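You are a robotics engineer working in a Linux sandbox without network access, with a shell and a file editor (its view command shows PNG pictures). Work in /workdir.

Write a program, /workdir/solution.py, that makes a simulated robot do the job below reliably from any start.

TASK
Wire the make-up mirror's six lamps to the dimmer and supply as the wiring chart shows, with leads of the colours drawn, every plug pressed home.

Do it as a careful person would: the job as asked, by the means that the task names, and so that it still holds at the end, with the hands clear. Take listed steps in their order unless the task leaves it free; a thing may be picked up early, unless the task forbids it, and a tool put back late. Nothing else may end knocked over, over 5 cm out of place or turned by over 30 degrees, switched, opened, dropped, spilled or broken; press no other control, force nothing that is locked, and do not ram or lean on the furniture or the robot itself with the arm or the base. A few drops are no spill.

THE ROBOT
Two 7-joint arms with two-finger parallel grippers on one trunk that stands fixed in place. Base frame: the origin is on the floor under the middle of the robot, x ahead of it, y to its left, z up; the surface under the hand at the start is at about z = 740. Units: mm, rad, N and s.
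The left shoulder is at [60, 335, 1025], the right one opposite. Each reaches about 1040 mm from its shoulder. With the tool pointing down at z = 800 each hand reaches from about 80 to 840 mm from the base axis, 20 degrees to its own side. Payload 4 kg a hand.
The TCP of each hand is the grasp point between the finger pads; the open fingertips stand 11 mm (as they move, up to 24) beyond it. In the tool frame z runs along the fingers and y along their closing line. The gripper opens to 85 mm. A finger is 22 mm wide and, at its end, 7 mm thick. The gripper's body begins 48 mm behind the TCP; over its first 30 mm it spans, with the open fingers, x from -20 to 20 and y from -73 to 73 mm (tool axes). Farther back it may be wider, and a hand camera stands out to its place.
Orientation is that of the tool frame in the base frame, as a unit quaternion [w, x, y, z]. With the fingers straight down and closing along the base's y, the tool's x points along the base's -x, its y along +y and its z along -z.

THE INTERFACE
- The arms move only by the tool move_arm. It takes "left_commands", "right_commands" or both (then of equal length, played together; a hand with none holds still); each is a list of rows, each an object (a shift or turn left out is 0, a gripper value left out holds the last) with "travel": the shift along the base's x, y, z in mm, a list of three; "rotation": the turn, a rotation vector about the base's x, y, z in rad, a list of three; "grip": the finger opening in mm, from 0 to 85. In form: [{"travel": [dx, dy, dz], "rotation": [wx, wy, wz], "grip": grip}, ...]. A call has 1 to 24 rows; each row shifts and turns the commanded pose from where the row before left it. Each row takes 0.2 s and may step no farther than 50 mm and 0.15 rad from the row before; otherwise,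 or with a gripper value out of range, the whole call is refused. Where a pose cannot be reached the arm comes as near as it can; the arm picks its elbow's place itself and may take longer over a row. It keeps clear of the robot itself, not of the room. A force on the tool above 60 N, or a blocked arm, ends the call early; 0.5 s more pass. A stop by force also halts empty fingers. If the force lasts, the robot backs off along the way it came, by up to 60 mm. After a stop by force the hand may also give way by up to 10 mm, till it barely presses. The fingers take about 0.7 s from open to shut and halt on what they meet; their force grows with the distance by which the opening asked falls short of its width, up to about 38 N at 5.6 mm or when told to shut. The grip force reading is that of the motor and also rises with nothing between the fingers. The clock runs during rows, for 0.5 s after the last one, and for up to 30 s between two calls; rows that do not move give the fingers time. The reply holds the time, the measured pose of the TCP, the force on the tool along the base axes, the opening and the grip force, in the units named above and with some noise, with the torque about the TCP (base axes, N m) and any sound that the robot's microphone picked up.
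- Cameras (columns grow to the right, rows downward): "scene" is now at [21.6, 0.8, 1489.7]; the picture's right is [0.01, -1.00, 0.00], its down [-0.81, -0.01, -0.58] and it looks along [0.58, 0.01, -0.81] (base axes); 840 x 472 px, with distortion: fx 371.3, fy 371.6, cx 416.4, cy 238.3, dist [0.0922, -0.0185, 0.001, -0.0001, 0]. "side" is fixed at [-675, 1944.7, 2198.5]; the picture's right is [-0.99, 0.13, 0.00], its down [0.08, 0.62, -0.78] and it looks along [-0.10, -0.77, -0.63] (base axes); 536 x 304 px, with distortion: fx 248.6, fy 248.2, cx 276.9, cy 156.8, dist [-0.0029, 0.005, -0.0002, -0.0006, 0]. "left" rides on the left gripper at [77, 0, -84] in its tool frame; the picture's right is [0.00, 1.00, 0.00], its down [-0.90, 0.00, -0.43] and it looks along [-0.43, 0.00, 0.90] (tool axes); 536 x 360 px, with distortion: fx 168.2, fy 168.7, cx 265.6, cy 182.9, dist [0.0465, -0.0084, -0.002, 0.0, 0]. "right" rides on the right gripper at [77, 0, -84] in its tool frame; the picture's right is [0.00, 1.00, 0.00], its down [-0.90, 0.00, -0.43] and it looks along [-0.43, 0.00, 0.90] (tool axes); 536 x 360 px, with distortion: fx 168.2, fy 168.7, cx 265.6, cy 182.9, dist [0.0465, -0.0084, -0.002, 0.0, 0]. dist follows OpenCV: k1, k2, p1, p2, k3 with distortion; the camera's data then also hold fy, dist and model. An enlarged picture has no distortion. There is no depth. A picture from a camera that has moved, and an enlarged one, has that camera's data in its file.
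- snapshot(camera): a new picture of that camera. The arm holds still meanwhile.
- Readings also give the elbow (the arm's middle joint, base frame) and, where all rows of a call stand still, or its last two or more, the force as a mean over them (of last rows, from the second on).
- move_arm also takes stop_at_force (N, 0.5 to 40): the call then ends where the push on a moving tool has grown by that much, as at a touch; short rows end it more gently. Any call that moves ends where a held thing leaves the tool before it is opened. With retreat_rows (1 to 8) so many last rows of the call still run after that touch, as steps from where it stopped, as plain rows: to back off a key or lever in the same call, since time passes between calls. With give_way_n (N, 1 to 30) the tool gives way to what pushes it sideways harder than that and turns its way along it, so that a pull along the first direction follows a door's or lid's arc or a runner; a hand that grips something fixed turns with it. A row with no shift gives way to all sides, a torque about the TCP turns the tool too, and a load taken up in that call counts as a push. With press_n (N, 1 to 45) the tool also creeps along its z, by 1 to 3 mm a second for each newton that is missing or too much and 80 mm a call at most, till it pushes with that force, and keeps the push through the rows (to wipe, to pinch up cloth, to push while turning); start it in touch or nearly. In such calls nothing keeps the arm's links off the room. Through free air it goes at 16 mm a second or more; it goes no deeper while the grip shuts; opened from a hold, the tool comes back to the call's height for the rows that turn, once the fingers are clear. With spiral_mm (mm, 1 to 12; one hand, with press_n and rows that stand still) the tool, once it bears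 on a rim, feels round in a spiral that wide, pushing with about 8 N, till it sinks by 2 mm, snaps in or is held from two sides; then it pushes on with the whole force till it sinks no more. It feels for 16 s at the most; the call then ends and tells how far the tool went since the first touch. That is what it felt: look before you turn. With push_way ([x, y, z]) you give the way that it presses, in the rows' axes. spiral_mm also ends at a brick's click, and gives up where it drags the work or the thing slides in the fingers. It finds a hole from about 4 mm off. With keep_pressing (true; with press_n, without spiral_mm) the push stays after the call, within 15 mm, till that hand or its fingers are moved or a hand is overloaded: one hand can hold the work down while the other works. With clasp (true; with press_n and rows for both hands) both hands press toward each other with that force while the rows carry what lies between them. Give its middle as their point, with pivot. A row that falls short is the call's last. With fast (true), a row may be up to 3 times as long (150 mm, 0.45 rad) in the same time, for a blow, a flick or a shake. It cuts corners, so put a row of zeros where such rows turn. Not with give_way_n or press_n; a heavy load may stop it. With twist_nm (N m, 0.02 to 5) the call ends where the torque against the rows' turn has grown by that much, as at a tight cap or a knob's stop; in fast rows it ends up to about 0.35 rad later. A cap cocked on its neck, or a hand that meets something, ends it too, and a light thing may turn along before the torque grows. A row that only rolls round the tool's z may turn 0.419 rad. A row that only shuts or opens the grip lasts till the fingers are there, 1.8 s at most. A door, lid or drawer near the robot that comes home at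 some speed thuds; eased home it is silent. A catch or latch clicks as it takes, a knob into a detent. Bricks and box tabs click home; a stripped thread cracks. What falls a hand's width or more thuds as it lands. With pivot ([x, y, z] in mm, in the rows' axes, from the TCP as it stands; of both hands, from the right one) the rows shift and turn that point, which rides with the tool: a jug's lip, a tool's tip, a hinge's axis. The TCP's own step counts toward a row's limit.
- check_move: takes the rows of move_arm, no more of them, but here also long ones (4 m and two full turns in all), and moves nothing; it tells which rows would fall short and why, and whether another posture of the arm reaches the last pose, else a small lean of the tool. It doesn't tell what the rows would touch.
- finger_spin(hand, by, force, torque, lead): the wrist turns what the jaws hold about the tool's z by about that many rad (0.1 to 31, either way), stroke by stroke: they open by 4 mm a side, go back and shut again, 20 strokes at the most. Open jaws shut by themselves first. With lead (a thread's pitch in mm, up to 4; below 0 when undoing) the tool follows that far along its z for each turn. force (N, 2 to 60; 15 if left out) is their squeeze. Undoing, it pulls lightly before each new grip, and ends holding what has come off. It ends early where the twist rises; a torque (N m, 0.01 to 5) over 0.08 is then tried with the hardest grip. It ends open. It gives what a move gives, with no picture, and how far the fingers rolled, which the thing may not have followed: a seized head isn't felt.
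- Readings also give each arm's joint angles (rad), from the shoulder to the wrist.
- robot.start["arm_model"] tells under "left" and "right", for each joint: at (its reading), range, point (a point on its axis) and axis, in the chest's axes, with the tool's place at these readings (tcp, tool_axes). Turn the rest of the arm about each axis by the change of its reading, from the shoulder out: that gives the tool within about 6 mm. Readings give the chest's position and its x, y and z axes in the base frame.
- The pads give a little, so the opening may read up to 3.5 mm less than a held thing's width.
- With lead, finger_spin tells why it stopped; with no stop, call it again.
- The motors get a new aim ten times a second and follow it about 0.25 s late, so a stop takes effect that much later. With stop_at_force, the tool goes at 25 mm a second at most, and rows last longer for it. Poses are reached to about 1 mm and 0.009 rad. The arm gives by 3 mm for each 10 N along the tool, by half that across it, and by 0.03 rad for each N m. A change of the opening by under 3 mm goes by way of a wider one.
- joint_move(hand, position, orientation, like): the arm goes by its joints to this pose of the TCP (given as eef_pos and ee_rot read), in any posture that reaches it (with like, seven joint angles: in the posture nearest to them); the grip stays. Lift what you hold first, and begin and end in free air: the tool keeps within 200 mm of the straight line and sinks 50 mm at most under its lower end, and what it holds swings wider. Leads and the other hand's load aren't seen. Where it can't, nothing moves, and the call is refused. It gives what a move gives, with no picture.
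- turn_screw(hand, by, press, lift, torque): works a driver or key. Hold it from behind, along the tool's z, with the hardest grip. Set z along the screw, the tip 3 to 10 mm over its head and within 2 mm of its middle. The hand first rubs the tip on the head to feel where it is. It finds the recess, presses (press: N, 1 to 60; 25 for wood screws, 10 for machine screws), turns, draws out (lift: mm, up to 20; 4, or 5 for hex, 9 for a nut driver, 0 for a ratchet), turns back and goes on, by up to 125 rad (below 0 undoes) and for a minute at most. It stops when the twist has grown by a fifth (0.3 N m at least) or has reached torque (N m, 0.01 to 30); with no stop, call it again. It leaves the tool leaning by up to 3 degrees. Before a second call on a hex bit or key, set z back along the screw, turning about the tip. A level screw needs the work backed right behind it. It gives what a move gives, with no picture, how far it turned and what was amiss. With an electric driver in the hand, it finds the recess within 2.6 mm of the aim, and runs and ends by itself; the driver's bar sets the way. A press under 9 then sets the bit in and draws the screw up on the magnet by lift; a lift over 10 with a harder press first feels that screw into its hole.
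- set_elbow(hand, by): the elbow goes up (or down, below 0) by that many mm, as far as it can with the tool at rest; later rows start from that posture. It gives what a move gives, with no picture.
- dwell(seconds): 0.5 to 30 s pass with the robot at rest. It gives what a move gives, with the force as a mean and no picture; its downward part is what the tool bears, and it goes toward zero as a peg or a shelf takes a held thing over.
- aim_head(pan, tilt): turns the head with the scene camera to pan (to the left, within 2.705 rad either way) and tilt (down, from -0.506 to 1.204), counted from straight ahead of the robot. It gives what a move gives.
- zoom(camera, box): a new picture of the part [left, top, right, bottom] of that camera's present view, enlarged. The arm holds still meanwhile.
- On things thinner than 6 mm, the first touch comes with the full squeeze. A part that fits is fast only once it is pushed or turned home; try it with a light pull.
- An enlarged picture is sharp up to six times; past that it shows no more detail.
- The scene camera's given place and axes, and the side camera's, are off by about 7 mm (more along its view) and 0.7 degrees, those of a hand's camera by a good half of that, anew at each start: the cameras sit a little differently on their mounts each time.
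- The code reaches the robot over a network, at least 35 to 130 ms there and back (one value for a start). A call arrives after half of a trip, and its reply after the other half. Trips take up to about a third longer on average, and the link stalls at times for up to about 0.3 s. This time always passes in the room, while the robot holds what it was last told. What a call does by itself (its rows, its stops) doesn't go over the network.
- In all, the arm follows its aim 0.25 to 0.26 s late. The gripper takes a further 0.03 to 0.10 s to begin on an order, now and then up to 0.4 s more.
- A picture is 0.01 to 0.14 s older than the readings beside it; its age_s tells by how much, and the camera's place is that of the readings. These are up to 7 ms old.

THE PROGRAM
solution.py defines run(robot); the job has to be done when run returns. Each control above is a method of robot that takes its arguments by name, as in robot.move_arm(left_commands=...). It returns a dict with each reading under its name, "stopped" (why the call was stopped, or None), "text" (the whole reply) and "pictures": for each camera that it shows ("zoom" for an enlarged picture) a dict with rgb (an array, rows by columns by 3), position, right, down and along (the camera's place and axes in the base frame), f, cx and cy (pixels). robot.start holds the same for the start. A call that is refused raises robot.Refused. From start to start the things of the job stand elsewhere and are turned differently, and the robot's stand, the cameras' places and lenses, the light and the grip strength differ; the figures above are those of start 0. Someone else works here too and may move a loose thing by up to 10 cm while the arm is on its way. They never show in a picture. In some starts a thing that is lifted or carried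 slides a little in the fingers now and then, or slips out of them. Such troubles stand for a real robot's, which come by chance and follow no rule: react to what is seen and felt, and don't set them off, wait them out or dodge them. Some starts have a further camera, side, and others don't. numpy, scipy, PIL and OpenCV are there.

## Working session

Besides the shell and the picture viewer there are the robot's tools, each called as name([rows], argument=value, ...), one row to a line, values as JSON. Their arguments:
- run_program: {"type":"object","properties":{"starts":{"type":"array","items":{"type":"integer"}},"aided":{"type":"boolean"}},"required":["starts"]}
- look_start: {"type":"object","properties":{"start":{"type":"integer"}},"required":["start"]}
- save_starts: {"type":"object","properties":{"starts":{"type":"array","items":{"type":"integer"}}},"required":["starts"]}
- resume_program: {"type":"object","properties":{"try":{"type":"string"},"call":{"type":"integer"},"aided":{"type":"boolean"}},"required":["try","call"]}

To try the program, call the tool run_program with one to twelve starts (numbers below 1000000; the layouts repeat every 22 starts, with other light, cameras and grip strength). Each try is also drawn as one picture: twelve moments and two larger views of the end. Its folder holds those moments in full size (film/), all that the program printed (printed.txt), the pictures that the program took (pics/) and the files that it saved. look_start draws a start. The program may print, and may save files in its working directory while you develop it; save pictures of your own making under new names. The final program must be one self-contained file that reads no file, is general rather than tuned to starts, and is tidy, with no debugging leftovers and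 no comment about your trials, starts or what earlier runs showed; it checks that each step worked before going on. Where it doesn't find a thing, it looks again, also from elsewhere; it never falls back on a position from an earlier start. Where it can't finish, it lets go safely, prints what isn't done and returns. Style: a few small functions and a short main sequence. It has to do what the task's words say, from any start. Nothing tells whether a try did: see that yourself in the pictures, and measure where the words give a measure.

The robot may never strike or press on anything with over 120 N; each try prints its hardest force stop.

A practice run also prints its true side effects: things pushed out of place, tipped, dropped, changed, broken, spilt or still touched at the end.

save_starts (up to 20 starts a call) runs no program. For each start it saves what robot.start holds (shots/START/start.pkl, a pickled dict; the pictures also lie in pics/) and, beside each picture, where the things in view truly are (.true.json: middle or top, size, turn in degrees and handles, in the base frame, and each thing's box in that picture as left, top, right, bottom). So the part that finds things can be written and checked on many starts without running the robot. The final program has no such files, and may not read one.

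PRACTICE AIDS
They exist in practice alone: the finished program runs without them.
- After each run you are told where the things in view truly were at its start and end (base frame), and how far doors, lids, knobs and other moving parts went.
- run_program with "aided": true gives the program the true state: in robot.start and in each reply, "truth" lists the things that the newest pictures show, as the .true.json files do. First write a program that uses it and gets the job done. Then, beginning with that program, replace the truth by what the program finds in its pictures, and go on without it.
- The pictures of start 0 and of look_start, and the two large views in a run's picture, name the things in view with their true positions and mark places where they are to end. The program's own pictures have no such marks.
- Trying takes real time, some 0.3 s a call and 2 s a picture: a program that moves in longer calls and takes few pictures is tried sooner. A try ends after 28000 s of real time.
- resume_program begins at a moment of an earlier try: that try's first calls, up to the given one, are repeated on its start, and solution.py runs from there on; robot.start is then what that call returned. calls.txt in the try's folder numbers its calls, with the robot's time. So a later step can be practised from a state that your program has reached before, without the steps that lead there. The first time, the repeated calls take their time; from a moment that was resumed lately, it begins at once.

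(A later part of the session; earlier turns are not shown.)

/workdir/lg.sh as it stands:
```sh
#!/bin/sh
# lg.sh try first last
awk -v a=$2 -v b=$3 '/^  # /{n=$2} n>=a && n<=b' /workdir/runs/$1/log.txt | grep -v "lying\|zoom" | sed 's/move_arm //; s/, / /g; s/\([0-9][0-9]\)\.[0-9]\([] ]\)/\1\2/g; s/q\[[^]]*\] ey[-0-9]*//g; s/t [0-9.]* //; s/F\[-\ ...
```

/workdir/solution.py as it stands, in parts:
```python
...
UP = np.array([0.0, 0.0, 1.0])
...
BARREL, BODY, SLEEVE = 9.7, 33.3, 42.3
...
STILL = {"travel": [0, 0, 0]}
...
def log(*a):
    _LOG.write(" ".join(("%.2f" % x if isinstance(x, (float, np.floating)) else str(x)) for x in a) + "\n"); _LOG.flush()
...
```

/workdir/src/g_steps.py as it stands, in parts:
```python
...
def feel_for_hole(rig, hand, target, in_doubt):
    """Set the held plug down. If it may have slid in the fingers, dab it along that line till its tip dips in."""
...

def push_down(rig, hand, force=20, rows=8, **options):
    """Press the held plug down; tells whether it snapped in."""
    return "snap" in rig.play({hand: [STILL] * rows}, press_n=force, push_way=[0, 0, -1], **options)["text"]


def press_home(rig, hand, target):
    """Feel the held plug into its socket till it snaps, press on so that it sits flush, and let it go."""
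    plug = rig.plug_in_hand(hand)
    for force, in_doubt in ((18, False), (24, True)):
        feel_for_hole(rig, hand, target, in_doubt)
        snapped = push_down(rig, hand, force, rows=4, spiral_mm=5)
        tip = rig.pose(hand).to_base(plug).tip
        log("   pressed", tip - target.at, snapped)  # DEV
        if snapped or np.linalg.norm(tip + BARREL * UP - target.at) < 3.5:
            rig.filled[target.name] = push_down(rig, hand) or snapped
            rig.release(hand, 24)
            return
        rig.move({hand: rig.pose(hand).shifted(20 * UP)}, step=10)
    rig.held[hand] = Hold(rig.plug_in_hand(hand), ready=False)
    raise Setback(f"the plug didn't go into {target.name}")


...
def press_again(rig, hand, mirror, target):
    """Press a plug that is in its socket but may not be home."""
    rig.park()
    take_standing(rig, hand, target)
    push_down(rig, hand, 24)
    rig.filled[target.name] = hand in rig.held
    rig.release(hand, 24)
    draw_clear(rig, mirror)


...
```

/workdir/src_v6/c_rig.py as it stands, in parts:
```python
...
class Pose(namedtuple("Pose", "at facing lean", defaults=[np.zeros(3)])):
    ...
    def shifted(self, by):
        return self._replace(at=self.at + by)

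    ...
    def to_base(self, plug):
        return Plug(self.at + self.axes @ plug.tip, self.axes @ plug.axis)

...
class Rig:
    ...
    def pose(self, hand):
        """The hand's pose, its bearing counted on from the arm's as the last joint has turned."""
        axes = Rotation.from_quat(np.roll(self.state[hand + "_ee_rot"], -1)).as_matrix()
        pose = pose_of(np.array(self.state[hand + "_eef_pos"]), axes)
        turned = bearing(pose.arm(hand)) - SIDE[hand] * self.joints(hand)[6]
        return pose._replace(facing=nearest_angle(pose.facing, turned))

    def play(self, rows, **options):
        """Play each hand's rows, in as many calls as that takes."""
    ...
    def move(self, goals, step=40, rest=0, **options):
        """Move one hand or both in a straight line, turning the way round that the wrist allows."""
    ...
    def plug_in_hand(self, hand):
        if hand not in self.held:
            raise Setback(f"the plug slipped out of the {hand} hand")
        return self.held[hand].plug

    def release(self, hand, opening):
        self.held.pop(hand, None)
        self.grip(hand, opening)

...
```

```bash
cd /workdir; cat src/a_head.py src/c_rig.py src/f_plan.py
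```

```text
"""Wire the make-up mirror: seven leads, fourteen barrel plugs, upright sockets.

A lead is lifted by one plug. Each hand then takes a plug as it hangs tip down
from the other hand, and presses it into its socket, leaning to its own side.
Lengths are in mm. The mirror's frame has its origin amid the lamps' sockets,
x away from the robot and y to its left.
"""
from collections import namedtuple
from contextlib import suppress
from itertools import product

import cv2
import numpy as np
from scipy.ndimage import maximum_filter, uniform_filter
from scipy.optimize import least_squares
from scipy.spatial.transform import Rotation

UP = np.array([0.0, 0.0, 1.0])
SIDE = {"left": 1, "right": -1}
OTHER = {"left": "right", "right": "left"}

SOCKETS = {
    "1 IN": (-100, 165), "1 OUT": (-100, 85), "2 IN": (-100, 40), "2 OUT": (-100, -40),
    "3 IN": (-100, -85), "3 OUT": (-100, -165), "4 IN": (100, -165), "4 OUT": (100, -85),
    "5 IN": (100, -40), "5 OUT": (100, 40), "6 IN": (100, 85), "6 OUT": (100, 165),
    "dimmer OUT": (-100, 255), "dimmer IN": (0, 255), "supply OUT": (60, 255),
}
BULBS = np.array([(x, y, 21.0) for x in (-100, 100) for y in (-125, 0, 125)])
Lead = namedtuple("Lead", "colour left right")  # with the socket that each hand serves
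CHART = [Lead("white", "5 IN", "4 OUT"), Lead("white", "6 IN", "5 OUT"), Lead("white", "1 OUT", "2 IN"),
         Lead("white", "2 OUT", "3 IN"), Lead("blue", "3 OUT", "4 IN"), Lead("red", "supply OUT", "dimmer IN"),
         Lead("white", "dimmer OUT", "1 IN")]  # in an order that leaves the hands and arms most room
LENGTH = {"white": 190, "red": 210, "blue": 290}
OVER_LEADS, HANDOVER_HEIGHT = 120, 85  # above the sockets
ROUNDS, ATTEMPTS = 3, 2  # over the chart, and at each lead in a round
PATIENCE, MOST_STEPS = 4, 20  # the setbacks or steps that end an attempt
SURVEY_SPOTS = [(-190, -270), (130, -270), (-190, 290), (130, 290)]
BENCH = np.array([620.0, 0.0, 740.0])  # about the middle of what the head sees of it
SOCKET_HEIGHT = 34.3
CHART_AT, CHART_HALF = np.array([225, 0, 105]), (210, 150)  # it stands behind the mirror, more or less to one side
CHART_WAYS = np.array([[0, 1, 0], [0.33, 0, 0.94]])  # across it and up it
ROOM_ON_RIGHT = 545  # from the mirror's middle, short of the wall

# A plug, measured from its tip: barrel, body, then the lead's tapering sleeve.
BARREL, BODY, SLEEVE = 9.7, 33.3, 42.3
BARREL_R, BODY_R, SLEEVE_R = 2.75, 5.5, (3.95, 2.7)
MIDDLE = (BARREL + BODY) / 2
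DIP = 3.0  # how far its round tip goes into a socket before it has to be pushed

# The robot. Places on a hand are in its tool frame.
CAMERAS = ("scene", "left", "right")
CAMERA_AT, CAMERA_ALONG = np.array([77, 0, -84]), np.array([-0.24, 0, 0.97])
SHOULDER, WRIST, REACH = np.array([60, 335, 1025]), 310, (270, 715)
FINGERTIP, FINGER_HALF = 24.0, 11.0
HAND = np.array([[(-11, -20, -34), (11, 20, 24)], [(-19, -50, -78), (19, 50, -34)],  # boxes: fingers, their links,
                 [(0, 0, -310), (0, 0, -100)], [(60, -13, -101), (94, 13, -67)]])  # the wrist, the camera
PADDING = np.array([0, 0, 42, 10])  # round each box; the camera could hook a lead
FREE_END = 18.0  # how much of a plug stands out below the fingers that press it in
PARK = {"left": (400, 470, 1020), "right": (420, -335, 1020)}
ELBOW_UP = [0, 0.2, 0, 1.7, 0, 1.25, 0]
SIGHTING_POSES = np.radians([(-90, 90, 25), (-10, 180, 20), (10, 0, 0), (90, 110, 25), (90, 90, -5)])
LIFTING_LEANS = np.radians((-12, -6, 0, 4, 8, 12, 16, 22))
OUTWARD = {"left": 1.25, "right": -1.25}  # the bearings to which the hands lean at the handover
STILL = {"travel": [0, 0, 0]}

Plug = namedtuple("Plug", "tip axis")  # the axis runs from the tip to the lead
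Hold = namedtuple("Hold", "plug ready")  # a plug in the tool frame; ready if it can be plugged in like that
Grasp = namedtuple("Grasp", "hand plug flip lean")  # of a lying plug; flip is 1 with the camera on the lead's side
Target = namedtuple("Target", "name at facing lean")  # a socket, and how a hand gets at it


class Setback(Exception):
    """A step didn't work out."""


class Miss(Setback):
    """A plug wasn't seen where it should be, or the fingers didn't get it."""


class Impasse(Setback):
    """A setback that trying again at once will hardly mend."""




# ------------------------------------------------------------------ moving

class Pose(namedtuple("Pose", "at facing lean", defaults=[np.zeros(3)])):
    """A hand's TCP, the bearing of its camera, and the way and angle by which it leans from upright."""

    @property
    def axes(self):
        x = heading(self.facing)
        return turn(np.cross(UP, self.lean)) @ np.c_[x, np.cross(x, UP), -UP]

    def shifted(self, by):
        return self._replace(at=self.at + by)

    def backed(self, by):
        return self.shifted(-by * self.axes[:, 2])

    def raised(self, hand, height):
        """The pose at another height, drawn toward the shoulder as far as the arm's reach asks."""
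        pose = self.shifted((height - self.at[2]) * UP)
        arm = pose.arm(hand)
        excess = np.hypot(*arm[:2]) - np.sqrt(REACH[1] ** 2 - arm[2] ** 2)
        return pose.shifted(-max(excess, 0) * heading(bearing(arm)))

    def to_tool(self, plug):
        return Plug((plug.tip - self.at) @ self.axes, plug.axis @ self.axes)

    def to_base(self, plug):
        return Plug(self.at + self.axes @ plug.tip, self.axes @ plug.axis)

    def arm(self, hand):
        """The line from the shoulder to the wrist."""
        return self.at - WRIST * self.axes[:, 2] - SHOULDER * (1, SIDE[hand], 1)


def pose_of(at, axes):
    back = -axes[:, 2]
    lean = heading(bearing(back)) * np.arccos(min(back[2], 1))
    return Pose(at, bearing(turn(np.cross(lean, UP)) @ axes[:, 0]), lean)


class Rig:
    """The robot with its newest readings, what its hands hold and which sockets it has filled."""

    def __init__(self, robot):
        self.robot, self.state = robot, dict(robot.start)
        self.mounts = {camera: np.zeros(6) for camera in CAMERAS}
        self.held = {}
        self.tried = []  # the lying plugs that a hand has gone for
        self.filled = {}  # for each socket with a plug in it, whether that is known to be home
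        self.first_poses = {hand: self.pose(hand) for hand in SIDE}
        self.call("aim_head", pan=0, tilt=0.95)
        self.first_pictures = {**robot.start["pictures"], **robot.snapshot(camera="scene")["pictures"]}

    def call(self, control, **arguments):
        try:
            reply = getattr(self.robot, control)(**arguments)
        except self.robot.Refused as refusal:
            raise Setback(f"{control} was refused: {refusal}") from refusal
        self.state.update(reply)
        self.held = {hand: Hold(hold.plug, hold.ready and abs(self.opening(hand) - 2 * BODY_R) < 2.5)
                     for hand, hold in self.held.items() if self.opening(hand) > 1.5}
        return reply

    def opening(self, hand):
        return self.state[hand + "_grip_width"]

    def joints(self, hand):
        return self.state[hand + "_joint angles"]

    def empty_hands(self):
        return [hand for hand in SIDE if hand not in self.held]

    def pose(self, hand):
        """The hand's pose, its bearing counted on from the arm's as the last joint has turned."""
        axes = Rotation.from_quat(np.roll(self.state[hand + "_ee_rot"], -1)).as_matrix()
        pose = pose_of(np.array(self.state[hand + "_eef_pos"]), axes)
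        turned = bearing(pose.arm(hand)) - SIDE[hand] * self.joints(hand)[6]
        return pose._replace(facing=nearest_angle(pose.facing, turned))

    def play(self, rows, **options):
        """Play each hand's rows, in as many calls as that takes."""
        reply = {"stopped": None}
        for first in range(0, max(map(len, rows.values()), default=0), 24):
            commands = {f"{hand}_commands": rows[hand][first:first + 24] for hand in rows}
            reply = self.call("move_arm", **commands, **options)
            if reply["stopped"]:
                break
        return reply

    def rows_to(self, hand, goal, count):
        start = self.pose(hand)
        poses = [Pose(*(a + (b - a) * t for a, b in zip(start, goal))) for t in np.linspace(0, 1, count + 1)]
        return [{"travel": (b.at - a.at).tolist(),
                 "rotation": Rotation.from_matrix(b.axes @ a.axes.T).as_rotvec().tolist()}
                for a, b in zip(poses, poses[1:])]

    def tuck_elbow(self, hand):
        """Raise an elbow that has drifted outward."""
        if SIDE[hand] * self.state[hand + "_elbow"][1] > SHOULDER[1] + 45 and abs(self.joints(hand)[2]) > 0.7:
            with suppress(Setback):
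                self.call("set_elbow", hand=hand, by=200)

    def move(self, goals, step=40, rest=0, **options):
        """Move one hand or both in a straight line, turning the way round that the wrist allows."""
        goals = {hand: goal._replace(facing=nearest_angle(goal.facing, bearing(goal.arm(hand))))
                 for hand, goal in goals.items()}
        count = 1
        for hand, goal in goals.items():
            self.tuck_elbow(hand)
            shift, roll, tilt = (np.linalg.norm(b - a) for a, b in zip(self.pose(hand), goal))
            count = max(count, int(shift / step) + 1, int(np.hypot(roll, tilt) / 0.14) + 1)
        rows = {hand: self.rows_to(hand, goal, count) + [STILL] * rest for hand, goal in goals.items()}
        stopped = self.play(rows, **options)["stopped"]
        pushing = any(np.linalg.norm(self.state[hand + "_contact_force"]) > 15 for hand in goals)
        if (stopped or pushing) and not options:
            raise Setback(stopped or "a hand has met something")

    def settle(self, hand, goal):
        """Move to a pose and take up what error is left."""
        for _ in range(3):
            self.move({hand: goal}, step=15, rest=2)
            if np.linalg.norm(self.pose(hand).at - goal.at) < 1.3:
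                break

    def grip(self, hand, opening):
        self.play({hand: [{"grip": opening}]})

    def clasp(self, hand, plug, ready):
        """Shut the fingers on a plug, which they centre between them."""
        plug, opening = self.pose(hand).to_tool(plug), self.opening(hand)
        self.grip(hand, 0)
        if abs(self.opening(hand) - 2 * BODY_R) > 1.5:
            self.grip(hand, opening)
            raise Miss("the fingers didn't shut on the plug")
        self.held[hand] = Hold(plug_about(middle(plug) * (1, 0, 1), unit(plug.axis * (1, 0, 1))), ready)

    def plug_in_hand(self, hand):
        if hand not in self.held:
            raise Setback(f"the plug slipped out of the {hand} hand")
        return self.held[hand].plug

    def release(self, hand, opening):
        self.held.pop(hand, None)
        self.grip(hand, opening)

    def release_all(self):
        for hand in list(self.held):
            self.release(hand, 30)

    def park(self):
        """Bring the empty hands to the sides, out of the head's view, with the elbows up."""
        goals = {hand: Pose(np.array(PARK[hand]), 0.0) for hand in self.empty_hands()}
        self.move(goals)
        for hand, goal in goals.items():
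            if abs(self.joints(hand)[2]) > 0.3:
                try:
                    self.call("joint_move", hand=hand, position=goal.at.tolist(), orientation=[0, 1, 0, 0],
                              like=ELBOW_UP)
                except Setback:
                    self.call("set_elbow", hand=hand, by=200)

    def look(self, camera, point, half):
        """An enlarged view that reaches at least so far from a point on every side."""
        lens, seen = self.first_pictures[camera], point
        if camera in SIDE:
            now, first = self.pose(camera), self.first_poses[camera]
            seen = first.at + first.axes @ ((point - now.at) @ now.axes)
        local = np.array([lens[key] for key in ("right", "down", "along")]) @ (seen - lens["position"])
        slope = local[:2] / local[2]
        size = np.array(lens["rgb"].shape[1::-1])
        extent = size * np.clip(half * lens["f"] / local[2] / size[1], 0.04, 0.5)
        pixel = lens["f"] * slope * (1 + lens.get("dist", [0])[0] * (slope @ slope)) + (lens["cx"], lens["cy"])
        pixel = np.clip(pixel, extent, size - extent)
        box = np.rint(np.r_[pixel - extent, pixel + extent]).astype(int).tolist()
        return View(self.call("zoom", camera=camera, box=box)["pictures"]["zoom"], self.mounts[camera])

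    def overlook(self, spot, half, by_hand):
        """A view of a spot on the bench: from the head, or from the nearer hand held over it."""
        if not by_hand:
            return self.look("scene", spot, half)
        hand = max(self.empty_hands(), key=lambda hand: SIDE[hand] * spot[1])
        self.move({hand: Pose(spot - (30, 0, 0), 0.0).raised(hand, spot[2] + 260)}, rest=4)
        view = self.look(hand, spot, half)
        self.park()
        return view


# ---------------------------------------------------------------- planning

def obstacles(mirror, wired):
    """Balls that stand for bulbs, chart, wall and the leads plugged in: rows of x, y, z, radius and hardness."""
    chart = grid(mirror.chart, CHART_HALF, 15, CHART_WAYS).reshape(-1, 3)
    parts = [(mirror.to_base(BULBS), 18, 1), (mirror.to_base(chart), 10, 1),
             (mirror.to_base([(0, -ROOM_ON_RIGHT - 1e5, 0)]), 1e5, 1)]
    for lead in wired:
        one, two = ends = mirror.sockets((lead.left, lead.right)) + (SLEEVE - BARREL) * UP
        height = np.sqrt(LENGTH[lead.colour] ** 2 - 1.3 * np.sum((one - two) ** 2)) / 2
        arch = [one + (two - one) * (1 - np.cos(a)) / 2 + height * np.sin(a) * UP for a in np.linspace(0, np.pi, 25)]
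        parts += [(ends, 10, 1), (arch, 20, 0.3)]
    return np.array([(*point, radius, hardness) for points, radius, hardness in parts for point in points])


def hand_balls(pose):
    """A hand as an obstacle to the other one."""
    points, radii = (*HAND.mean(1), *HAND[2]), (30, 50, 60, 30, 75, 50)
    return np.array([(*(pose.at + pose.axes @ point), radius, 10) for point, radius in zip(points, radii)])


def crowding(pose, balls):
    """How deep a hand in this pose gets into some obstacles."""
    local = (balls[:, None, :3] - pose.at) @ pose.axes
    gaps = np.linalg.norm(local - np.clip(local, HAND[:, 0], HAND[:, 1]), axis=2) - PADDING - balls[:, 3:4]
    return (np.maximum(6 - gaps, 0) * balls[:, 4:]).max(0).sum()


def awkwardness(hand, pose, balls):
    """How near a pose comes to an obstacle, to the ends of the arm's reach or to the end of the wrist's turn."""
    reach = np.linalg.norm(pose.arm(hand))
    roll = abs(nearest_angle(pose.facing - bearing(pose.arm(hand)), 0))
    return crowding(pose, balls) + abs(reach - np.clip(reach, *REACH)) + 60 * max(roll - 2.6, 0)


def lifting_pose(hand, plug, flip, lean):
    """The fingertips on the bench on both sides of a lying plug, the hand leaning toward its shoulder."""
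    pose = Pose(middle(plug), bearing(flip * plug.axis))
    pose = pose._replace(lean=-lean * heading(bearing(pose.arm(hand))))
    lowest = abs(pose.axes[2]) @ (FINGER_HALF, 17, 0)
    return pose.backed(FINGERTIP + max(lowest - 2, 1) - BODY_R)


def choose_grasp(rig, plugs, balls):
    """The easiest way to take one of some lying plugs, each given with a cost."""
    options = []
    for (plug, cost), hand, flip, lean in product(plugs, rig.empty_hands(), (1, -1), LIFTING_LEANS):
        pose = lifting_pose(hand, plug, flip, lean)
        cost += awkwardness(hand, pose, balls) + 40 * abs(lean) + np.linalg.norm(pose.arm(hand)) / 100 - flip
        options.append((cost, Grasp(hand, plug, flip, lean)))
    log("   choose", *min(options, key=lambda option: option[0]))  # DEV
    return min(options, key=lambda option: option[0])[1]


def handover(mirror):
    """Where a plug hangs to be taken: over the bare bench, straight before the robot."""
    return np.array([mirror.centre[0] - 250, 0, mirror.centre[2] + HANDOVER_HEIGHT])


def trailing_end(mirror, holder):
    """Where the free plug comes to lie when a hand trails its lead over the bench."""
    return handover(mirror) + (20, mirror.centre[1] / 3 - 70 * SIDE[holder], BODY_R - SOCKET_HEIGHT - HANDOVER_HEIGHT)


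def holding_pose(plug, facing, lean):
    """The pose in which a hand holds a plug tip down, leaning to its camera's side, or from it if below 0."""
    out = unit(np.cross(np.cross(plug.axis, heading(facing)), plug.axis))
    x, z = np.cos(lean) * out - np.sin(lean) * plug.axis, -np.sin(lean) * out - np.cos(lean) * plug.axis
    at = plug.tip + FREE_END * plug.axis - np.sign(lean) * FINGER_HALF * x - FINGERTIP * z
    return pose_of(at, np.c_[x, np.cross(z, x), z])


def upright_at(rig, hand, tip, facing):
    """The pose that stands the held plug upright with its tip at a point."""
    plug = rig.plug_in_hand(hand)
    pose = Pose(np.zeros(3), facing, np.arcsin(-plug.axis[0]) * heading(facing))
    return pose.shifted(tip - pose.to_base(plug).tip)


def offering_pose(rig, hand, mirror, colour, angle=np.pi / 2):
    """The pose in which the free end of a hand's lead hangs at the handover, the hand turned toward the other one."""
    plug = rig.plug_in_hand(hand)
    facing = -SIDE[hand] * np.sign(plug.axis[0]) * angle
    aside = np.sign(plug.axis[0]) * (60 + 12 * plug.axis[2])
    drop = LENGTH[colour] - 7 + 40 * plug.axis[2] + middle(plug)[2]
    return Pose(handover(mirror) - aside * heading(facing) + drop * UP, facing)


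def plan_socket(hand, mirror, name, balls):
    """Find the bearing and the lean with which a hand gets at a socket best."""
    def cost(target):
        pose = holding_pose(Plug(target.at - BARREL * UP, UP), target.facing, target.lean)
        return awkwardness(hand, pose, balls) + 4 * abs(target.facing - SIDE[hand] * np.pi / 2) + 4 * target.lean

    widest = 90 if SOCKETS[name][0] < 0 else 120  # near the robot, leaning toward it would straighten the wrist
    ways = product(SIDE[hand] * np.radians(range(60, widest + 1, 5)), np.radians((39, 44, 49)))
    return min((Target(name, mirror.sockets([name])[0], *way) for way in ways), key=cost)
```

```bash
cd /workdir; ls runs/049_start103 runs/049_start103/film | head -40; sed -n '446,456p' runs/049_start103/calls.txt | cut -c1-400; for r in runs/049_start*; do [ -d $r ] || continue; echo $r; ./lg.sh $(basename $r) 0 2000 160 | grep -A2 "press_n': 20" | grep -o "[LR] \[[^]]*\] F\[[^]]*\]" | tr '\n' ';'; echo; done
```

```text
runs/049_start103:
cal.pkl
calls.txt
close005.pkl
close014.pkl
close023.pkl
close032.pkl
close041.pkl
close051.pkl
close060.pkl
end065.pkl
film
film.png
hang006.pkl
hang007.pkl
hang008.pkl
hang009.pkl
hang015.pkl
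hang016.pkl
hang017.pkl
hang018.pkl
hang024.pkl
hang025.pkl
hang026.pkl
hang027.pkl
hang033.pkl
hang034.pkl
hang035.pkl
hang036.pkl
hang042.pkl
hang043.pkl
hang044.pkl
hang045.pkl
hang046.pkl
hang052.pkl
hang053.pkl
hang054.pkl
hang055.pkl
hang061.pkl
hang062.pkl
446 788.9 s move_arm
447 791.0 s move_arm
448 792.4 s move_arm
449 793.8 s move_arm
450 795.3 s move_arm
451 796.4 s move_arm
452 800.5 s move_arm
453 800.6 s zoom
454 800.8 s zoom
455 800.8 s zoom
456 800.9 s zoom
runs/049_start1005
L [697 36 807] F[-8.2 4.0 19];R [698 -22 808] F[-8.7 -3.5 19];L [698 160 808] F[-8.4 2.9 19];R [694 104 807] F[-9.6 -6.8 20];R [678 87 827] F[2.4 8.1 2.6];L [496 160 807] F[-4.0 1.7 18];R [498 102 808] F[-5.1 -6.1 19];L [501 34 808] F[-4.4 4.0 20];R [498 -22 807] F[-5.2 -4.2 19];L [502 -88 808] F[-3.9 4.6 19];R [698 -106 806] F[-8.4 -2.7 19];L [658 332 807] F[-6.1 0.4 20];R [598 317 807] F[-8.2 -9.4 19];L [498 331 807] F[-4.9 1.6 21];R [502 227 807] F[-4.4 -7.1 19];R [510 210 830] F[-4.3 6.4 2.3];
runs/049_start1010
L [698 -64 807] F[-9.2 6.0 20];R [698 -123 807] F[-7.6 -3.9 19];L [697 60 806] F[-9.0 4.8 20];R [694 3.1 807] F[-8.6 -4.6 19];R [679 -15 830] F[1.4 6.5 2.8];L [497 61 807] F[-5.2 3.7 18];R [497 1.8 807] F[-5.6 -4.5 19];L [501 -63 808] F[-4.8 5.7 19];R [497 -124 807] F[-4.4 -2.9 20];L [499 -192 807] F[-5.8 6.9 19];R [698 -205 807] F[-8.0 -2.6 20];L [655 233 808] F[-6.6 1.6 19];R [598 217 808] F[-6.4 -7.7 20];L [497 232 809] F[-3.7 1.1 21];R [503 127 807] F[-6.0 -5.4 20];R [514 108 831] F[-4.2 7.7 3.7];
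runs/049_start103
L [697 38 806] F[-8.6 4.9 20];R [698 -21 806] F[-8.6 -3.3 19];R [697 -48 823] F[0.0 3.9 1.5];L [697 162 805] F[-8.2 2.1 19];R [694 104 806] F[-9.2 -6.0 19];R [675 87 826] F[0.8 7.1 1.8];L [497 161 808] F[-5.6 2.1 19];R [498 102 805] F[-5.9 -5.8 20];L [502 36 807] F[-3.7 4.0 19];R [498 -21 806] F[-3.8 -3.6 19];L [502 -88 808] F[-3.9 4.9 19];R [698 -104 806] F[-8.7 -3.8 19];L [658 332 807] F[-7.4 0.4 19];R [599 319 808] F[-8.1 -9.5 20];L [498 332 808] F[-4.3 1.3 18];R [502 227 806] F[-4.7 -7.4 20];R [506 211 823] F[-10 13 0.1];
runs/049_start121
L [698 -11 808] F[-8.1 4.7 20];R [698 -70 808] F[-6.6 -2.9 20];L [698 113 809] F[-7.7 3.6 19];R [695 54 807] F[-8.1 -5.8 21];R [680 36 829] F[1.3 6.3 2.8];L [498 113 808] F[-5.5 3.6 20];R [497 54 808] F[-3.9 -4.6 19];L [502 -13 808] F[-3.9 3.2 19];R [498 -69 807] F[-5.6 -2.6 21];L [502 -137 808] F[-3.5 6.1 20];R [698 -153 807] F[-6.3 -2.7 19];L [658 284 808] F[-7.0 0.5 19];R [598 269 807] F[-7.0 -7.0 20];L [497 283 808] F[-4.3 1.2 20];R [500 179 807] F[-4.0 -6.8 20];R [511 160 829] F[-4.3 4.9 1.8];
runs/049_start201
L [698 -12 807] F[-8.6 5.5 19];R [698 -73 806] F[-8.1 -4.4 18];R [697 -101 826] F[0.2 3.9 0.9];L [698 114 808] F[-7.7 3.8 19];R [694 54 807] F[-8.5 -4.5 19];R [678 36 828] F[2.4 7.2 3.0];L [498 111 808] F[-5.7 2.9 21];R [498 53 808] F[-4.7 -4.9 20];L [502 -12 807] F[-5.6 4.3 20];R [498 -72 806] F[-4.1 -4.3 20];L [502 -138 806] F[-5.2 5.9 19];R [698 -154 806] F[-8.2 -3.4 20];L [657 283 808] F[-8.0 1.6 20];R [598 268 807] F[-7.3 -9.1 20];L [498 282 806] F[-4.4 0.9 21];R [501 179 807] F[-6.0 -6.7 18];R [514 158 832] F[-2.6 4.1 3.7];
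runs/049_start218
L [697 -62 809] F[-8.6 5.5 20];R [696 -123 807] F[-9.1 -3.0 20];L [698 61 807] F[-8.6 4.3 20];R [693 2.9 807] F[-8.2 -4.0 20];R [677 -14 829] F[2.2 7.8 3.7];L [498 62 807] F[-3.8 3.3 21];R [498 1.5 807] F[-5.3 -5.0 18];L [502 -64 808] F[-5.1 5.0 19];R [497 -122 807] F[-5.6 -3.0 21];L [502 -188 807] F[-3.9 6.4 18];R [698 -205 806] F[-7.2 -2.6 20];L [657 231 808] F[-7.3 3.6 18];R [598 218 807] F[-8.3 -7.3 20];L [497 231 809] F[-4.4 1.6 20];R [503 127 807] F[-5.7 -5.0 19];R [517 107 832] F[-4.3 6.6 4.8];
```

```bash
cd /workdir; cat lg.sh; cat src/../dev/x2* 2>/dev/null | head -60; ls dev | head -80; grep -n "# 44[6-9]\|# 45[01]" runs/049_start103/printed.txt | cut -c1-500
```

```text
#!/bin/sh
# lg.sh try first last
awk -v a=$2 -v b=$3 '/^  # /{n=$2} n>=a && n<=b' /workdir/runs/$1/log.txt | grep -v "lying\|zoom" | sed 's/move_arm //; s/, / /g; s/\([0-9][0-9]\)\.[0-9]\([] ]\)/\1\2/g; s/q\[[^]]*\] ey[-0-9]*//g; s/t [0-9.]* //; s/F\[-\?[01]\.. -\?[01]\.. -\?[01]\..\]//g; s/  */ /g' | cut -c1-${4:-170}
_run, _measure, _lying, _home = run, measure_mirror, lying_plug, looks_home
def lying_plug(view, centre, radius):
    r = _lying(view, centre, radius)
    if view.origin[2] < 960: keep("close", [view], r[0], r[1])
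    return r
def measure_mirror(rig):
    mirror = _measure(rig)
    pickle.dump((tuple(mirror), rig.mounts), open("cal.pkl", "wb"))
    log("MIRROR", mirror.centre, mirror.yaw*100, *[(v*np.repeat((1,100),3)) for v in rig.mounts.values()])
    global MIRROR; MIRROR = mirror
    return mirror
def run(robot):
    try: _run(Spy(robot))
    except Exception:
        log(traceback.format_exc()); print("crash"); return
    keep("end", [RIG.look("scene", MIRROR.to_base((0,40,30)), 170)], MIRROR)
cal22.pkl
camq.py
ch.py
ch2.py
ch3.py
cp.py
e1.py
e2.py
e3.py
e4.py
e5.py
ed.py
ev3.py
fin.py
fitold.py
found22.pkl
hard.pkl
home.py
kv.py
layouts.pkl
lib0.py
log.txt
mkres.py
mm.py
mm2.py
mm3.py
mm4.py
p1.py
r1.py
r2.py
raw.py
t1.py
t10.py
t11.py
t12.py
t13.py
t14.py
t15.py
t16.py
t17.py
t2.py
t3.py
t4.py
t5.py
t6.py
t7.py
t8.py
t9.py
u.py
v.py
w1.py
w2.py
wrap.py
x1.py
x2.py
x3.py
x4.py
x5.py
x6.py
x7.py
xr.py
```

```bash
cd /workdir; for r in runs/047_start*; do [ -d $r ] || continue; echo $r; ./lg.sh $(basename $r) 0 2000 160 | grep "w23 R" | grep -o "[LR] \[[^]]*\] F\[[^]]*\]" | tr '\n' ';'; echo; done
```

```text
runs/047_start112

runs/047_start114

runs/047_start120

runs/047_start201

runs/047_start207

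runs/047_start208

runs/047_start217

runs/047_start231

runs/047_start232

runs/047_start235

runs/047_start243

runs/047_start256
```

```bash
cd /workdir; grep "# 44[2-9]\|# 45[01]" runs/049_start103/log.txt | cut -c1-400; ls -d runs/04[0-9]_* | tr '\n' ' '; for r in runs/04[2-6]_start* runs/03[6-9]_start*; do [ -f $r/log.txt ] || continue; echo $r; ./lg.sh $(basename $r) 0 2000 160 | grep "w23 R" | grep -o "[LR] \[[^]]*\] F\[[^]]*\]" | tr '\n' ';'; echo; done | head -60; cat dev/wrap.py dev/x5.py
```

```text
  # 442 move_arm t 779.60 L [498.3, 332.8, 808.0] F[-0.4, -0.2, 0.7] w23.5 q[-0.2, 0.9, 0.4, 1.7, -1.0, 1.3, -0.4] ey410  
  # 443 move_arm t 781.00 R [503.9, 230.2, 824.0] F[-0.2, -0.1, 0.0] w10.8 q[0.7, 1.2, 0.1, 0.9, -0.9, 1.2, -1.3] ey-101  
  # 444 move_arm t 782.10 R [503.0, 228.8, 824.4] F[0.6, -0.8, 0.4] w10.8 q[0.7, 1.2, 0.1, 0.9, -0.9, 1.2, -1.2] ey-101  
  # 445 move_arm t 785.60 R [502.0, 228.0, 813.9] F[1.5, 1.1, -0.3] w10.8 q[0.7, 1.2, 0.1, 0.9, -0.9, 1.2, -1.2] ey-100 {'stop_at_force': 3} ["stopped in row 15 (right hand): the force on the tool changed by as much as was asked; the commanded pose now lies on the row's line, as far along as the tool got"]
  # 446 move_arm t 788.90 R [502.5, 227.8, 806.2] F[-0.4, 1.0, -0.5] w10.8 q[0.6, 1.2, 0.1, 0.9, -0.9, 1.2, -1.2] ey-99 {'press_n': 18} ['the right tool went since the first touch: [0.4, -0.1, -6.1]', 'heard: snap', 'stopped in row 4 (right hand): it sank and bears again, or is held from two sides; the commanded pose is now the measured one']
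  # 447 move_arm t 791.00 R [502.9, 227.8, 806.0] F[-4.7, -7.4, 20.4] w10.8 q[0.6, 1.2, 0.1, 0.9, -0.9, 1.2, -1.2] ey-102 {'press_n': 20} 
  # 448 move_arm t 792.40 R [502.9, 228.3, 806.3] F[-0.5, -0.1, 1.8] w23.8 q[0.6, 1.2, 0.1, 0.9, -0.9, 1.2, -1.2] ey-102  
  # 449 move_arm t 793.80 L [497.9, 364.2, 841.6] F[1.0, 0.5, -1.1] w23.5 q[-0.3, 0.8, 0.4, 1.7, -0.9, 1.4, -0.5] ey425 R [506.3, 211.1, 823.9] F[-10.1, 13.1, 0.1] w23.8 q[0.6, 1.2, 0.1, 0.9, -0.9, 1.3, -1.2] ey-118  
  # 450 move_arm t 795.30 L [498.4, 394.4, 872.7] F[0.4, -0.1, 0.5] w23.5 q[-0.3, 0.8, 0.4, 1.6, -0.8, 1.5, -0.5] ey430 R [535.6, 172.8, 857.3] F[-0.5, -0.6, 0.9] w23.8 q[0.5, 1.1, 0.1, 0.9, -0.9, 1.3, -1.2] ey-140  
  # 451 move_arm t 796.40 L [497.5, 392.3, 945.9] F[-0.5, -0.6, 0.2] w23.5 q[-0.3, 0.7, 0.4, 1.5, -0.8, 1.6, -0.6] ey418 R [533.4, 174.1, 942.4] F[-0.1, -0.6, -0.8] w23.8 q[0.6, 1.0, 0.1, 0.8, -0.9, 1.5, -1.4] ey-149  
runs/040_start100 runs/040_start101 runs/040_start102 runs/040_start103 runs/040_start104 runs/040_start105 runs/040_start106 runs/040_start107 runs/040_start108 runs/040_start109 runs/040_start110 runs/041_start111 runs/041_start112 runs/041_start113 runs/041_start114 runs/041_start115 runs/041_start116 runs/041_start117 runs/041_start118 runs/041_start119 runs/041_start120 runs/041_start121 runs/047_start112 runs/047_start114 runs/047_start120 runs/047_start201 runs/047_start207 runs/047_start208 runs/047_start217 runs/047_start231 runs/047_start232 runs/047_start235 runs/047_start243 runs/047_start256 runs/048_start1000 runs/048_start1001 runs/048_start1002 runs/048_start1003 runs/048_start1004 runs/048_start1005 runs/048_start1006 runs/048_start1007 runs/048_start1008 runs/048_start1009 runs/048_start1010 runs/049_start1005 runs/049_start1010 runs/049_start103 runs/049_start121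 runs/049_start201 runs/049_start218 runs/036_start10
L [400 469 1019] F[2.1 -0.4 0.2];
runs/037_start57

runs/037_start58

runs/037_start61

runs/037_start63

runs/037_start64

runs/037_start65

runs/037_start72

runs/037_start75

runs/038_start15

runs/038_start18

runs/038_start65

runs/038_start67

runs/038_start72

runs/038_start75

runs/039_start3



# ---- development only
import builtins, pickle, time, traceback
np.set_printoptions(precision=2, suppress=True, linewidth=200)
_LOG = open("log.txt", "w")
def log(*a):
    _LOG.write(" ".join(("%.2f" % x if isinstance(x, (float, np.floating)) else str(x)) for x in a) + "\n"); _LOG.flush()
_KEPT = [0]
def keep(name, views, *rest):
    _KEPT[0] += 1
    pickle.dump(([(v.picture, v.origin, v.axes) for v in views], [tuple(r) if isinstance(r, tuple) else r for r in rest]), open(f"{name}{_KEPT[0]:03d}.pkl", "wb"))
class Spy:
    def __init__(s, robot):
        s._r, s.Refused, s.n, s.truth = robot, robot.Refused, 0, None
        s.start = dict(robot.start)
        if "arm_model" not in s.start or len(s.start.get("pictures", {})) < 3:
            s.start.update(s.dwell(seconds=0.5))
            s.start["pictures"] = {c: s.snapshot(camera=c)["pictures"][c] for c in CAMERAS}
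    def __getattr__(s, name):
        def call(**kw):
            s.n += 1
            try:
                r = getattr(s._r, name)(**kw)
            except s._r.Refused as e:
                log("  #", s.n, name, "REFUSED", e); raise
            s.truth = r.get("truth", s.truth)
            if name in ("zoom", "snapshot"):
                log("  #", s.n, name, kw); return r
            hands = [h for h in SIDE if h + "_commands" in kw or kw.get("hand") == h]
            extra = [l for l in r["text"].split("\n") if not l.startswith(("left_", "right_", "time", "chest", "head")) and "allow" not in l]
            opts = {k: v for k, v in kw.items() if k in ("stop_at_force", "press_n")}
            if "time" in r:
                log("  #", s.n, name, "t", r["time"], *[f"{h[0].upper()} {r[h+'_eef_pos']} F{r[h+'_contact_force']} w{r[h+'_grip_width']} q{np.round(r[h+'_joint angles'],1).tolist()} ey{r[h+'_elbow'][1]:.0f}" for h in hands], opts or "", extra or "")
            else:
                log("  #", s.n, name, extra)
            return r
        return call
def trace(name, show):
    owner, _, attr = name.rpartition(".")
    f = getattr(globals()[owner], attr) if owner else globals()[attr]
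    def g(*a, **k):
        try:
            r = f(*a, **k)
        except Setback as e:
            log(name, "SETBACK", e); raise
        log(name, *show(r, *a)); return r
    setattr(globals()[owner], attr, g) if owner else globals().__setitem__(attr, g)
def resumed(robot, calib):
    rig = Rig(Spy(robot)); m, rig.mounts = pickle.loads(calib)
    return rig, Mirror(*m)

def true_error(rig, hand):
    pose = rig.pose(hand); p = pose.to_base(rig.held[hand].plug); c = p.tip + 21 * p.axis
    T = [t for t in rig.robot.truth or [] if "plug" in t["name"] and np.linalg.norm(np.array(t["centre"]) - c) < 25]
    if T:
        tilt = np.degrees(np.arccos(abs(p.axis[2])))
        return np.r_[(np.array(T[0]["centre"]) - c) @ pose.axes, min(T[0].get("tilt", 0), 180 - T[0].get("tilt", 0)) - tilt]
_call, _ERR = Rig.call, {}
def _spy_call(rig, control, **kw):
    r = _call(rig, control, **kw)
    for hand in SIDE:
        if hand not in rig.held: _ERR.pop(hand, None); continue
        e = true_error(rig, hand)
        if e is not None and (hand not in _ERR or np.linalg.norm((e - _ERR[hand]) * (1, 1, 1, .4)) > 1.9):
            log("   INHAND" if hand not in _ERR else "   SLID", hand, e.round(1), "t", r.get("time")); _ERR[hand] = e
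    return r
Rig.call = _spy_call
_WATCH = []
def _near(rig, c, r=30):
    return [t["centre"] + [t.get("tilt")] for t in rig.robot.truth or [] if "plug" in t["name"] and np.linalg.norm(np.array(t["centre"]) - c) < r]
_hanging, _call2, _clasp, _survey = hanging_plug, Rig.call, Rig.clasp, survey
def hanging_plug(views, near, radius):
    p = _hanging(views, near, radius); _WATCH[:] = [p.tip + 21 * p.axis]; _WATCH.extend(_near(RIG, _WATCH[0])); return p
def _watch_call(rig, control, **kw):
    global RIG
    RIG = rig
    r = _call2(rig, control, **kw)
    if _WATCH: _WATCH.extend(_near(rig, _WATCH[0]))
    return r
def _watch_clasp(rig, *a, **k):
    try: _clasp(rig, *a, **k)
    finally:
        if len(_WATCH) > 1: log("   watch", *[(np.array(w[:3]) - _WATCH[0]).round(1) for w in _WATCH[1:]])
        _WATCH.clear()
def survey(view, mirror, centre, colour):
    r = _survey(view, mirror, centre, colour)
    keep("surv", [view], mirror, centre, RIG.robot.truth); return r
Rig.call, Rig.clasp = _watch_call, _watch_clasp
_home2 = looks_home
def looks_home(view, socket):
    r = _home2(view, socket)
    for t in RIG.robot.truth or []:
        if "plug" in t["name"] and np.linalg.norm(np.array(t["centre"]) - socket) < 25:
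            log("   SEAT", t["centre"][2], t.get("tilt"), t.get("foot_top_z"))
    return r
```

```bash
cd /workdir; for r in 038_start15 038_start18 038_start65 037_start57 049_start121; do echo $r; ./lg.sh $r 0 2000 160 | grep -A3 "pressed" | grep "L \[.*R \[" | grep "w2[0-9]" ; done; ls runs/049_start103/film
```

```text
038_start15
 # 82 L [697 65 845] w23 R [697 -50 842] w24 
 # 83 L [698 64 944] w23 R [697 -51 944] w24 
 # 134 L [699 191 844] w24 R [681 80 842] w23 
 # 135 L [698 191 944] w24 R [680 80 945] w23 
 # 189 L [498 189 844] w24 R [498 78 842] w23 
 # 190 L [497 190 943] w24 R [497 78 944] w23 
 # 241 L [514 59 844] w24 R [498 -49 842] w23 
 # 242 L [515 59 944] w24 R [498 -48 944] w23 
 # 297 L [516 -65 846] w23 R [701 -136 838] w24 
 # 298 L [516 -66 944] w23 R [699 -136 945] w24 
 # 349 L [658 364 844] w24 R [599 291 842] w23 
 # 350 L [658 364 944] w24 R [598 291 946] w23 
 # 401 L [499 362 842] w24 R [514 207 843] w24 
 # 402 L [498 363 943] w24 R [515 206 945] w24 
038_start18
 # 85 L [742 -84 842] w23 R [749 -201 844] w24 
 # 86 L [740 -85 942] w23 R [750 -202 942] w24 
 # 137 L [747 38 843] w23 R [731 -69 844] w23 
 # 138 L [746 38 945] w23 R [731 -69 943] w23 
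 # 191 L [548 40 843] w24 R [548 -76 843] w23 
 # 192 L [546 40 945] w24 R [546 -75 944] w23 
 # 245 L [564 -91 844] w23 R [548 -199 843] w24 
 # 246 L [564 -89 943] w23 R [549 -199 945] w24 
 # 312 L [566 -211 843] w23 R [750 -287 837] w23 
 # 313 L [553 -203 945] w23 R [733 -282 945] w23 
 # 370 L [706 211 843] w24 R [647 139 844] w23 
 # 371 L [706 212 943] w24 R [647 138 945] w23 
 # 424 L [548 209 843] w24 R [566 56 843] w23 
 # 425 L [548 209 944] w24 R [564 55 943] w23 
038_start65
 # 84 L [700 15 843] w23 R [697 -101 841] w23 
 # 85 L [699 14 943] w23 R [698 -101 943] w23 
 # 139 L [697 141 843] w23 R [679 27 842] w23 
 # 140 L [695 145 944] w23 R [678 30 944] w23 
 # 197 L [498 141 842] w24 R [496 26 842] w23 
 # 198 L [497 139 944] w24 R [495 30 945] w23 
 # 253 L [517 11 840] w23 R [497 -99 840] w25 
 # 254 L [517 11 942] w23 R [497 -98 944] w25 
 # 315 L [518 -112 841] w23 R [700 -188 838] w23 
 # 316 L [519 -114 942] w23 R [698 -191 942] w23 
 # 370 L [658 313 842] w23 R [596 237 841] w23 
 # 371 L [656 313 944] w23 R [597 232 943] w23 
 # 424 L [498 313 843] w23 R [516 154 842] w23 
 # 425 L [498 314 941] w23 R [516 153 944] w23 
037_start57
 # 83 L [697 -34 843] w24 R [699 -151 845] w23 
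 # 84 L [699 -32 944] w24 R [700 -151 945] w23 
 # 139 L [697 89 842] w23 R [681 -22 841] w23 
 # 140 L [697 88 948] w23 R [679 -21 943] w23 
 # 195 L [497 -34 842] w23 R [499 -150 843] w24 
 # 196 L [495 -34 944] w23 R [497 -150 944] w24 
 # 255 L [517 -164 845] w23 R [697 -238 841] w23 
 # 256 L [515 -167 943] w23 R [699 -239 942] w23 
 # 313 L [656 256 843] w23 R [597 190 840] w23 
 # 314 L [657 257 946] w23 R [595 188 947] w23 
 # 369 L [495 259 844] w23 R [500 101 844] w25 
 # 370 L [493 261 941] w23 R [497 100 943] w25 
 # 425 L [482 86 842] w23 R [482 -18 844] w23 
 # 426 L [481 88 943] w23 R [479 -19 942] w23 
049_start121
 # 85 L [700 17 841] w24 R [698 -99 829] w24 
 # 139 L [699 142 844] w24 R [680 36 829] F[1.3 6.3 2.8] w23 
 # 194 L [498 143 843] w23 R [497 27 831] w24 
 # 249 L [518 12 842] w24 R [498 -98 833] w24 
 # 307 L [518 -112 842] w24 R [698 -186 823] w24 
 # 362 L [658 314 842] w23 R [599 240 824] w23 
 # 417 L [498 313 843] w24 R [511 160 829] F[-4.3 4.9 1.8] w24 
00_0s.png
01_34s.png
02_60s.png
03_96s.png
04_136s.png
05_193s.png
06_242s.png
07_341s.png
08_475s.png
09_618s.png
10_687s.png
11_803s.png
```

```bash
cd /workdir; ./lg.sh 049_start121 78 88 130; ./lg.sh 049_start121 303 309 130;  ./lg.sh 049_start121 358 364 130; grep -n "press_n" clean_v6.py
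```

```text
 # 78 L [698 -11 808] F[-8.1 4.7 20] w11 {'press_n': 20} 
 # 79 L [699 -11 807] w24 
 # 80 R [697 -71 825] w10 
 # 81 R [697 -70 816] w10 {'stop_at_force': 3} ["stopped in row 13 (right hand): the force on the tool changed by as much as was a
 dab 0 2.51
 # 82 R [697 -71 809] w10 {'press_n': 18} ['the right tool went since the first touch: [0.2 -0.5 -5.8]' 'heard: snap' 'stopped in 
 pressed [ 0.93 0.34 -9.67] True
 # 83 R [698 -70 808] F[-6.6 -2.9 20] w10 {'press_n': 20} 
 # 84 R [698 -70 808] w24 
 # 85 L [700 17 841] w24 R [698 -99 829] w24 
 # 86 L [700 16 944] w24 R [698 -99 943] w24 
LEAD Lead(colour='white' left='6 IN' right='5 OUT')
 # 87 L [401 470 1021] w24 R [418 -335 1022] w24 
 # 88 joint_move L [400 470 1020] w24 
 # 303 R [697 -153 815] w10 {'stop_at_force': 3} ["stopped in row 13 (right hand): the force on the tool changed by as much as was
 dab 0 2.14
 # 304 R [698 -153 807] w10 {'press_n': 18} ['the right tool went since the first touch: [0.3 -0.4 -5.9]' 'heard: snap' 'stopped i
 pressed [ 1.39 0.44 -10.28] True
 # 305 R [698 -153 807] F[-6.3 -2.7 19] w10 {'press_n': 20} 
 # 306 R [698 -154 806] w24 
 # 307 L [518 -112 842] w24 R [698 -186 823] w24 
 # 308 L [517 -111 943] w24 R [698 -187 944] w24 
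LEAD Lead(colour='red' left='supply OUT' right='dimmer IN')
 # 309 L [400 469 1022] w24 R [421 -334 1019] w24 
 # 358 R [598 268 815] w10 {'stop_at_force': 3} ["stopped in row 14 (right hand): the force on the tool changed by as much as was 
 dab 0 2.48
 # 359 R [597 268 808] w10 {'press_n': 18} ['the right tool went since the first touch: [-0.2 0.0 -6.6]' 'heard: snap' 'stopped in
 pressed [-0.02 -0.05 -9.83] True
 # 360 R [598 269 807] F[-7.0 -7.0 20] w10 {'press_n': 20} 
 # 361 R [598 269 807] w23 
 # 362 L [658 314 842] w23 R [599 240 824] w23 
 # 363 L [659 314 945] w23 R [597 239 943] w23 
LEAD Lead(colour='white' left='dimmer OUT' right='1 IN')
 # 364 L [400 469 1019] w23 R [420 -335 1021] w23 
902:        reply = rig.play({hand: [STILL] * 4}, press_n=force, spiral_mm=5, push_way=[0, 0, -1])
934:    rig.play({hand: [STILL] * 8}, press_n=22, push_way=[0, 0, -1])
```

```bash
cd /workdir; python3 - <<'E'
import re
p='src/g_steps.py'; s=open(p).read()
a=s.index('def push_down'); b=s.index('        rig.move({hand: rig.pose(hand).shifted(20 * UP)}, step=10)')
s=s[:a]+'''def push_down(rig, hand, force):
    """Push the held plug down till it bears with that force."""
    rig.move({hand: rig.pose(hand).shifted(-24 * UP)}, step=1.2, stop_at_force=force)


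def press_home(rig, hand, target):
    """Feel the held plug into its socket till it snaps, push on so that it sits flush, and let it go."""
    plug = rig.plug_in_hand(hand)
    for force, in_doubt in ((18, False), (24, True)):
        feel_for_hole(rig, hand, target, in_doubt)
        rig.play({hand: [STILL] * 4}, press_n=force, spiral_mm=5, push_way=[0, 0, -1])
        snapped, tip = rig.heard("snap"), rig.pose(hand).to_base(plug).tip
        log("   pressed", tip - target.at, snapped)  # DEV
        if snapped or np.linalg.norm(tip + BARREL * UP - target.at) < 3.5:
            push_down(rig, hand, force)
            rig.filled[target.name] = snapped or rig.heard("snap")
            rig.release(hand, 24)
            return
'''+s[b:]
s=s.replace("push_down(rig, hand, 24)","push_down(rig, hand, 22)")
open(p,'w').write(s)
p='src/c_rig.py'; s=open(p).read()
s=s.replace('''    def empty_hands(self):''','''    def heard(self, sound):
        return sound in self.state["text"]

    def empty_hands(self):''')
open(p,'w').write(s)
E
./mk.sh x2 x5; grep -n "push_down" solution.py
```

```text
1188 solution.py
907:def push_down(rig, hand, force):
921:            push_down(rig, hand, force)
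951:    push_down(rig, hand, 22)
```

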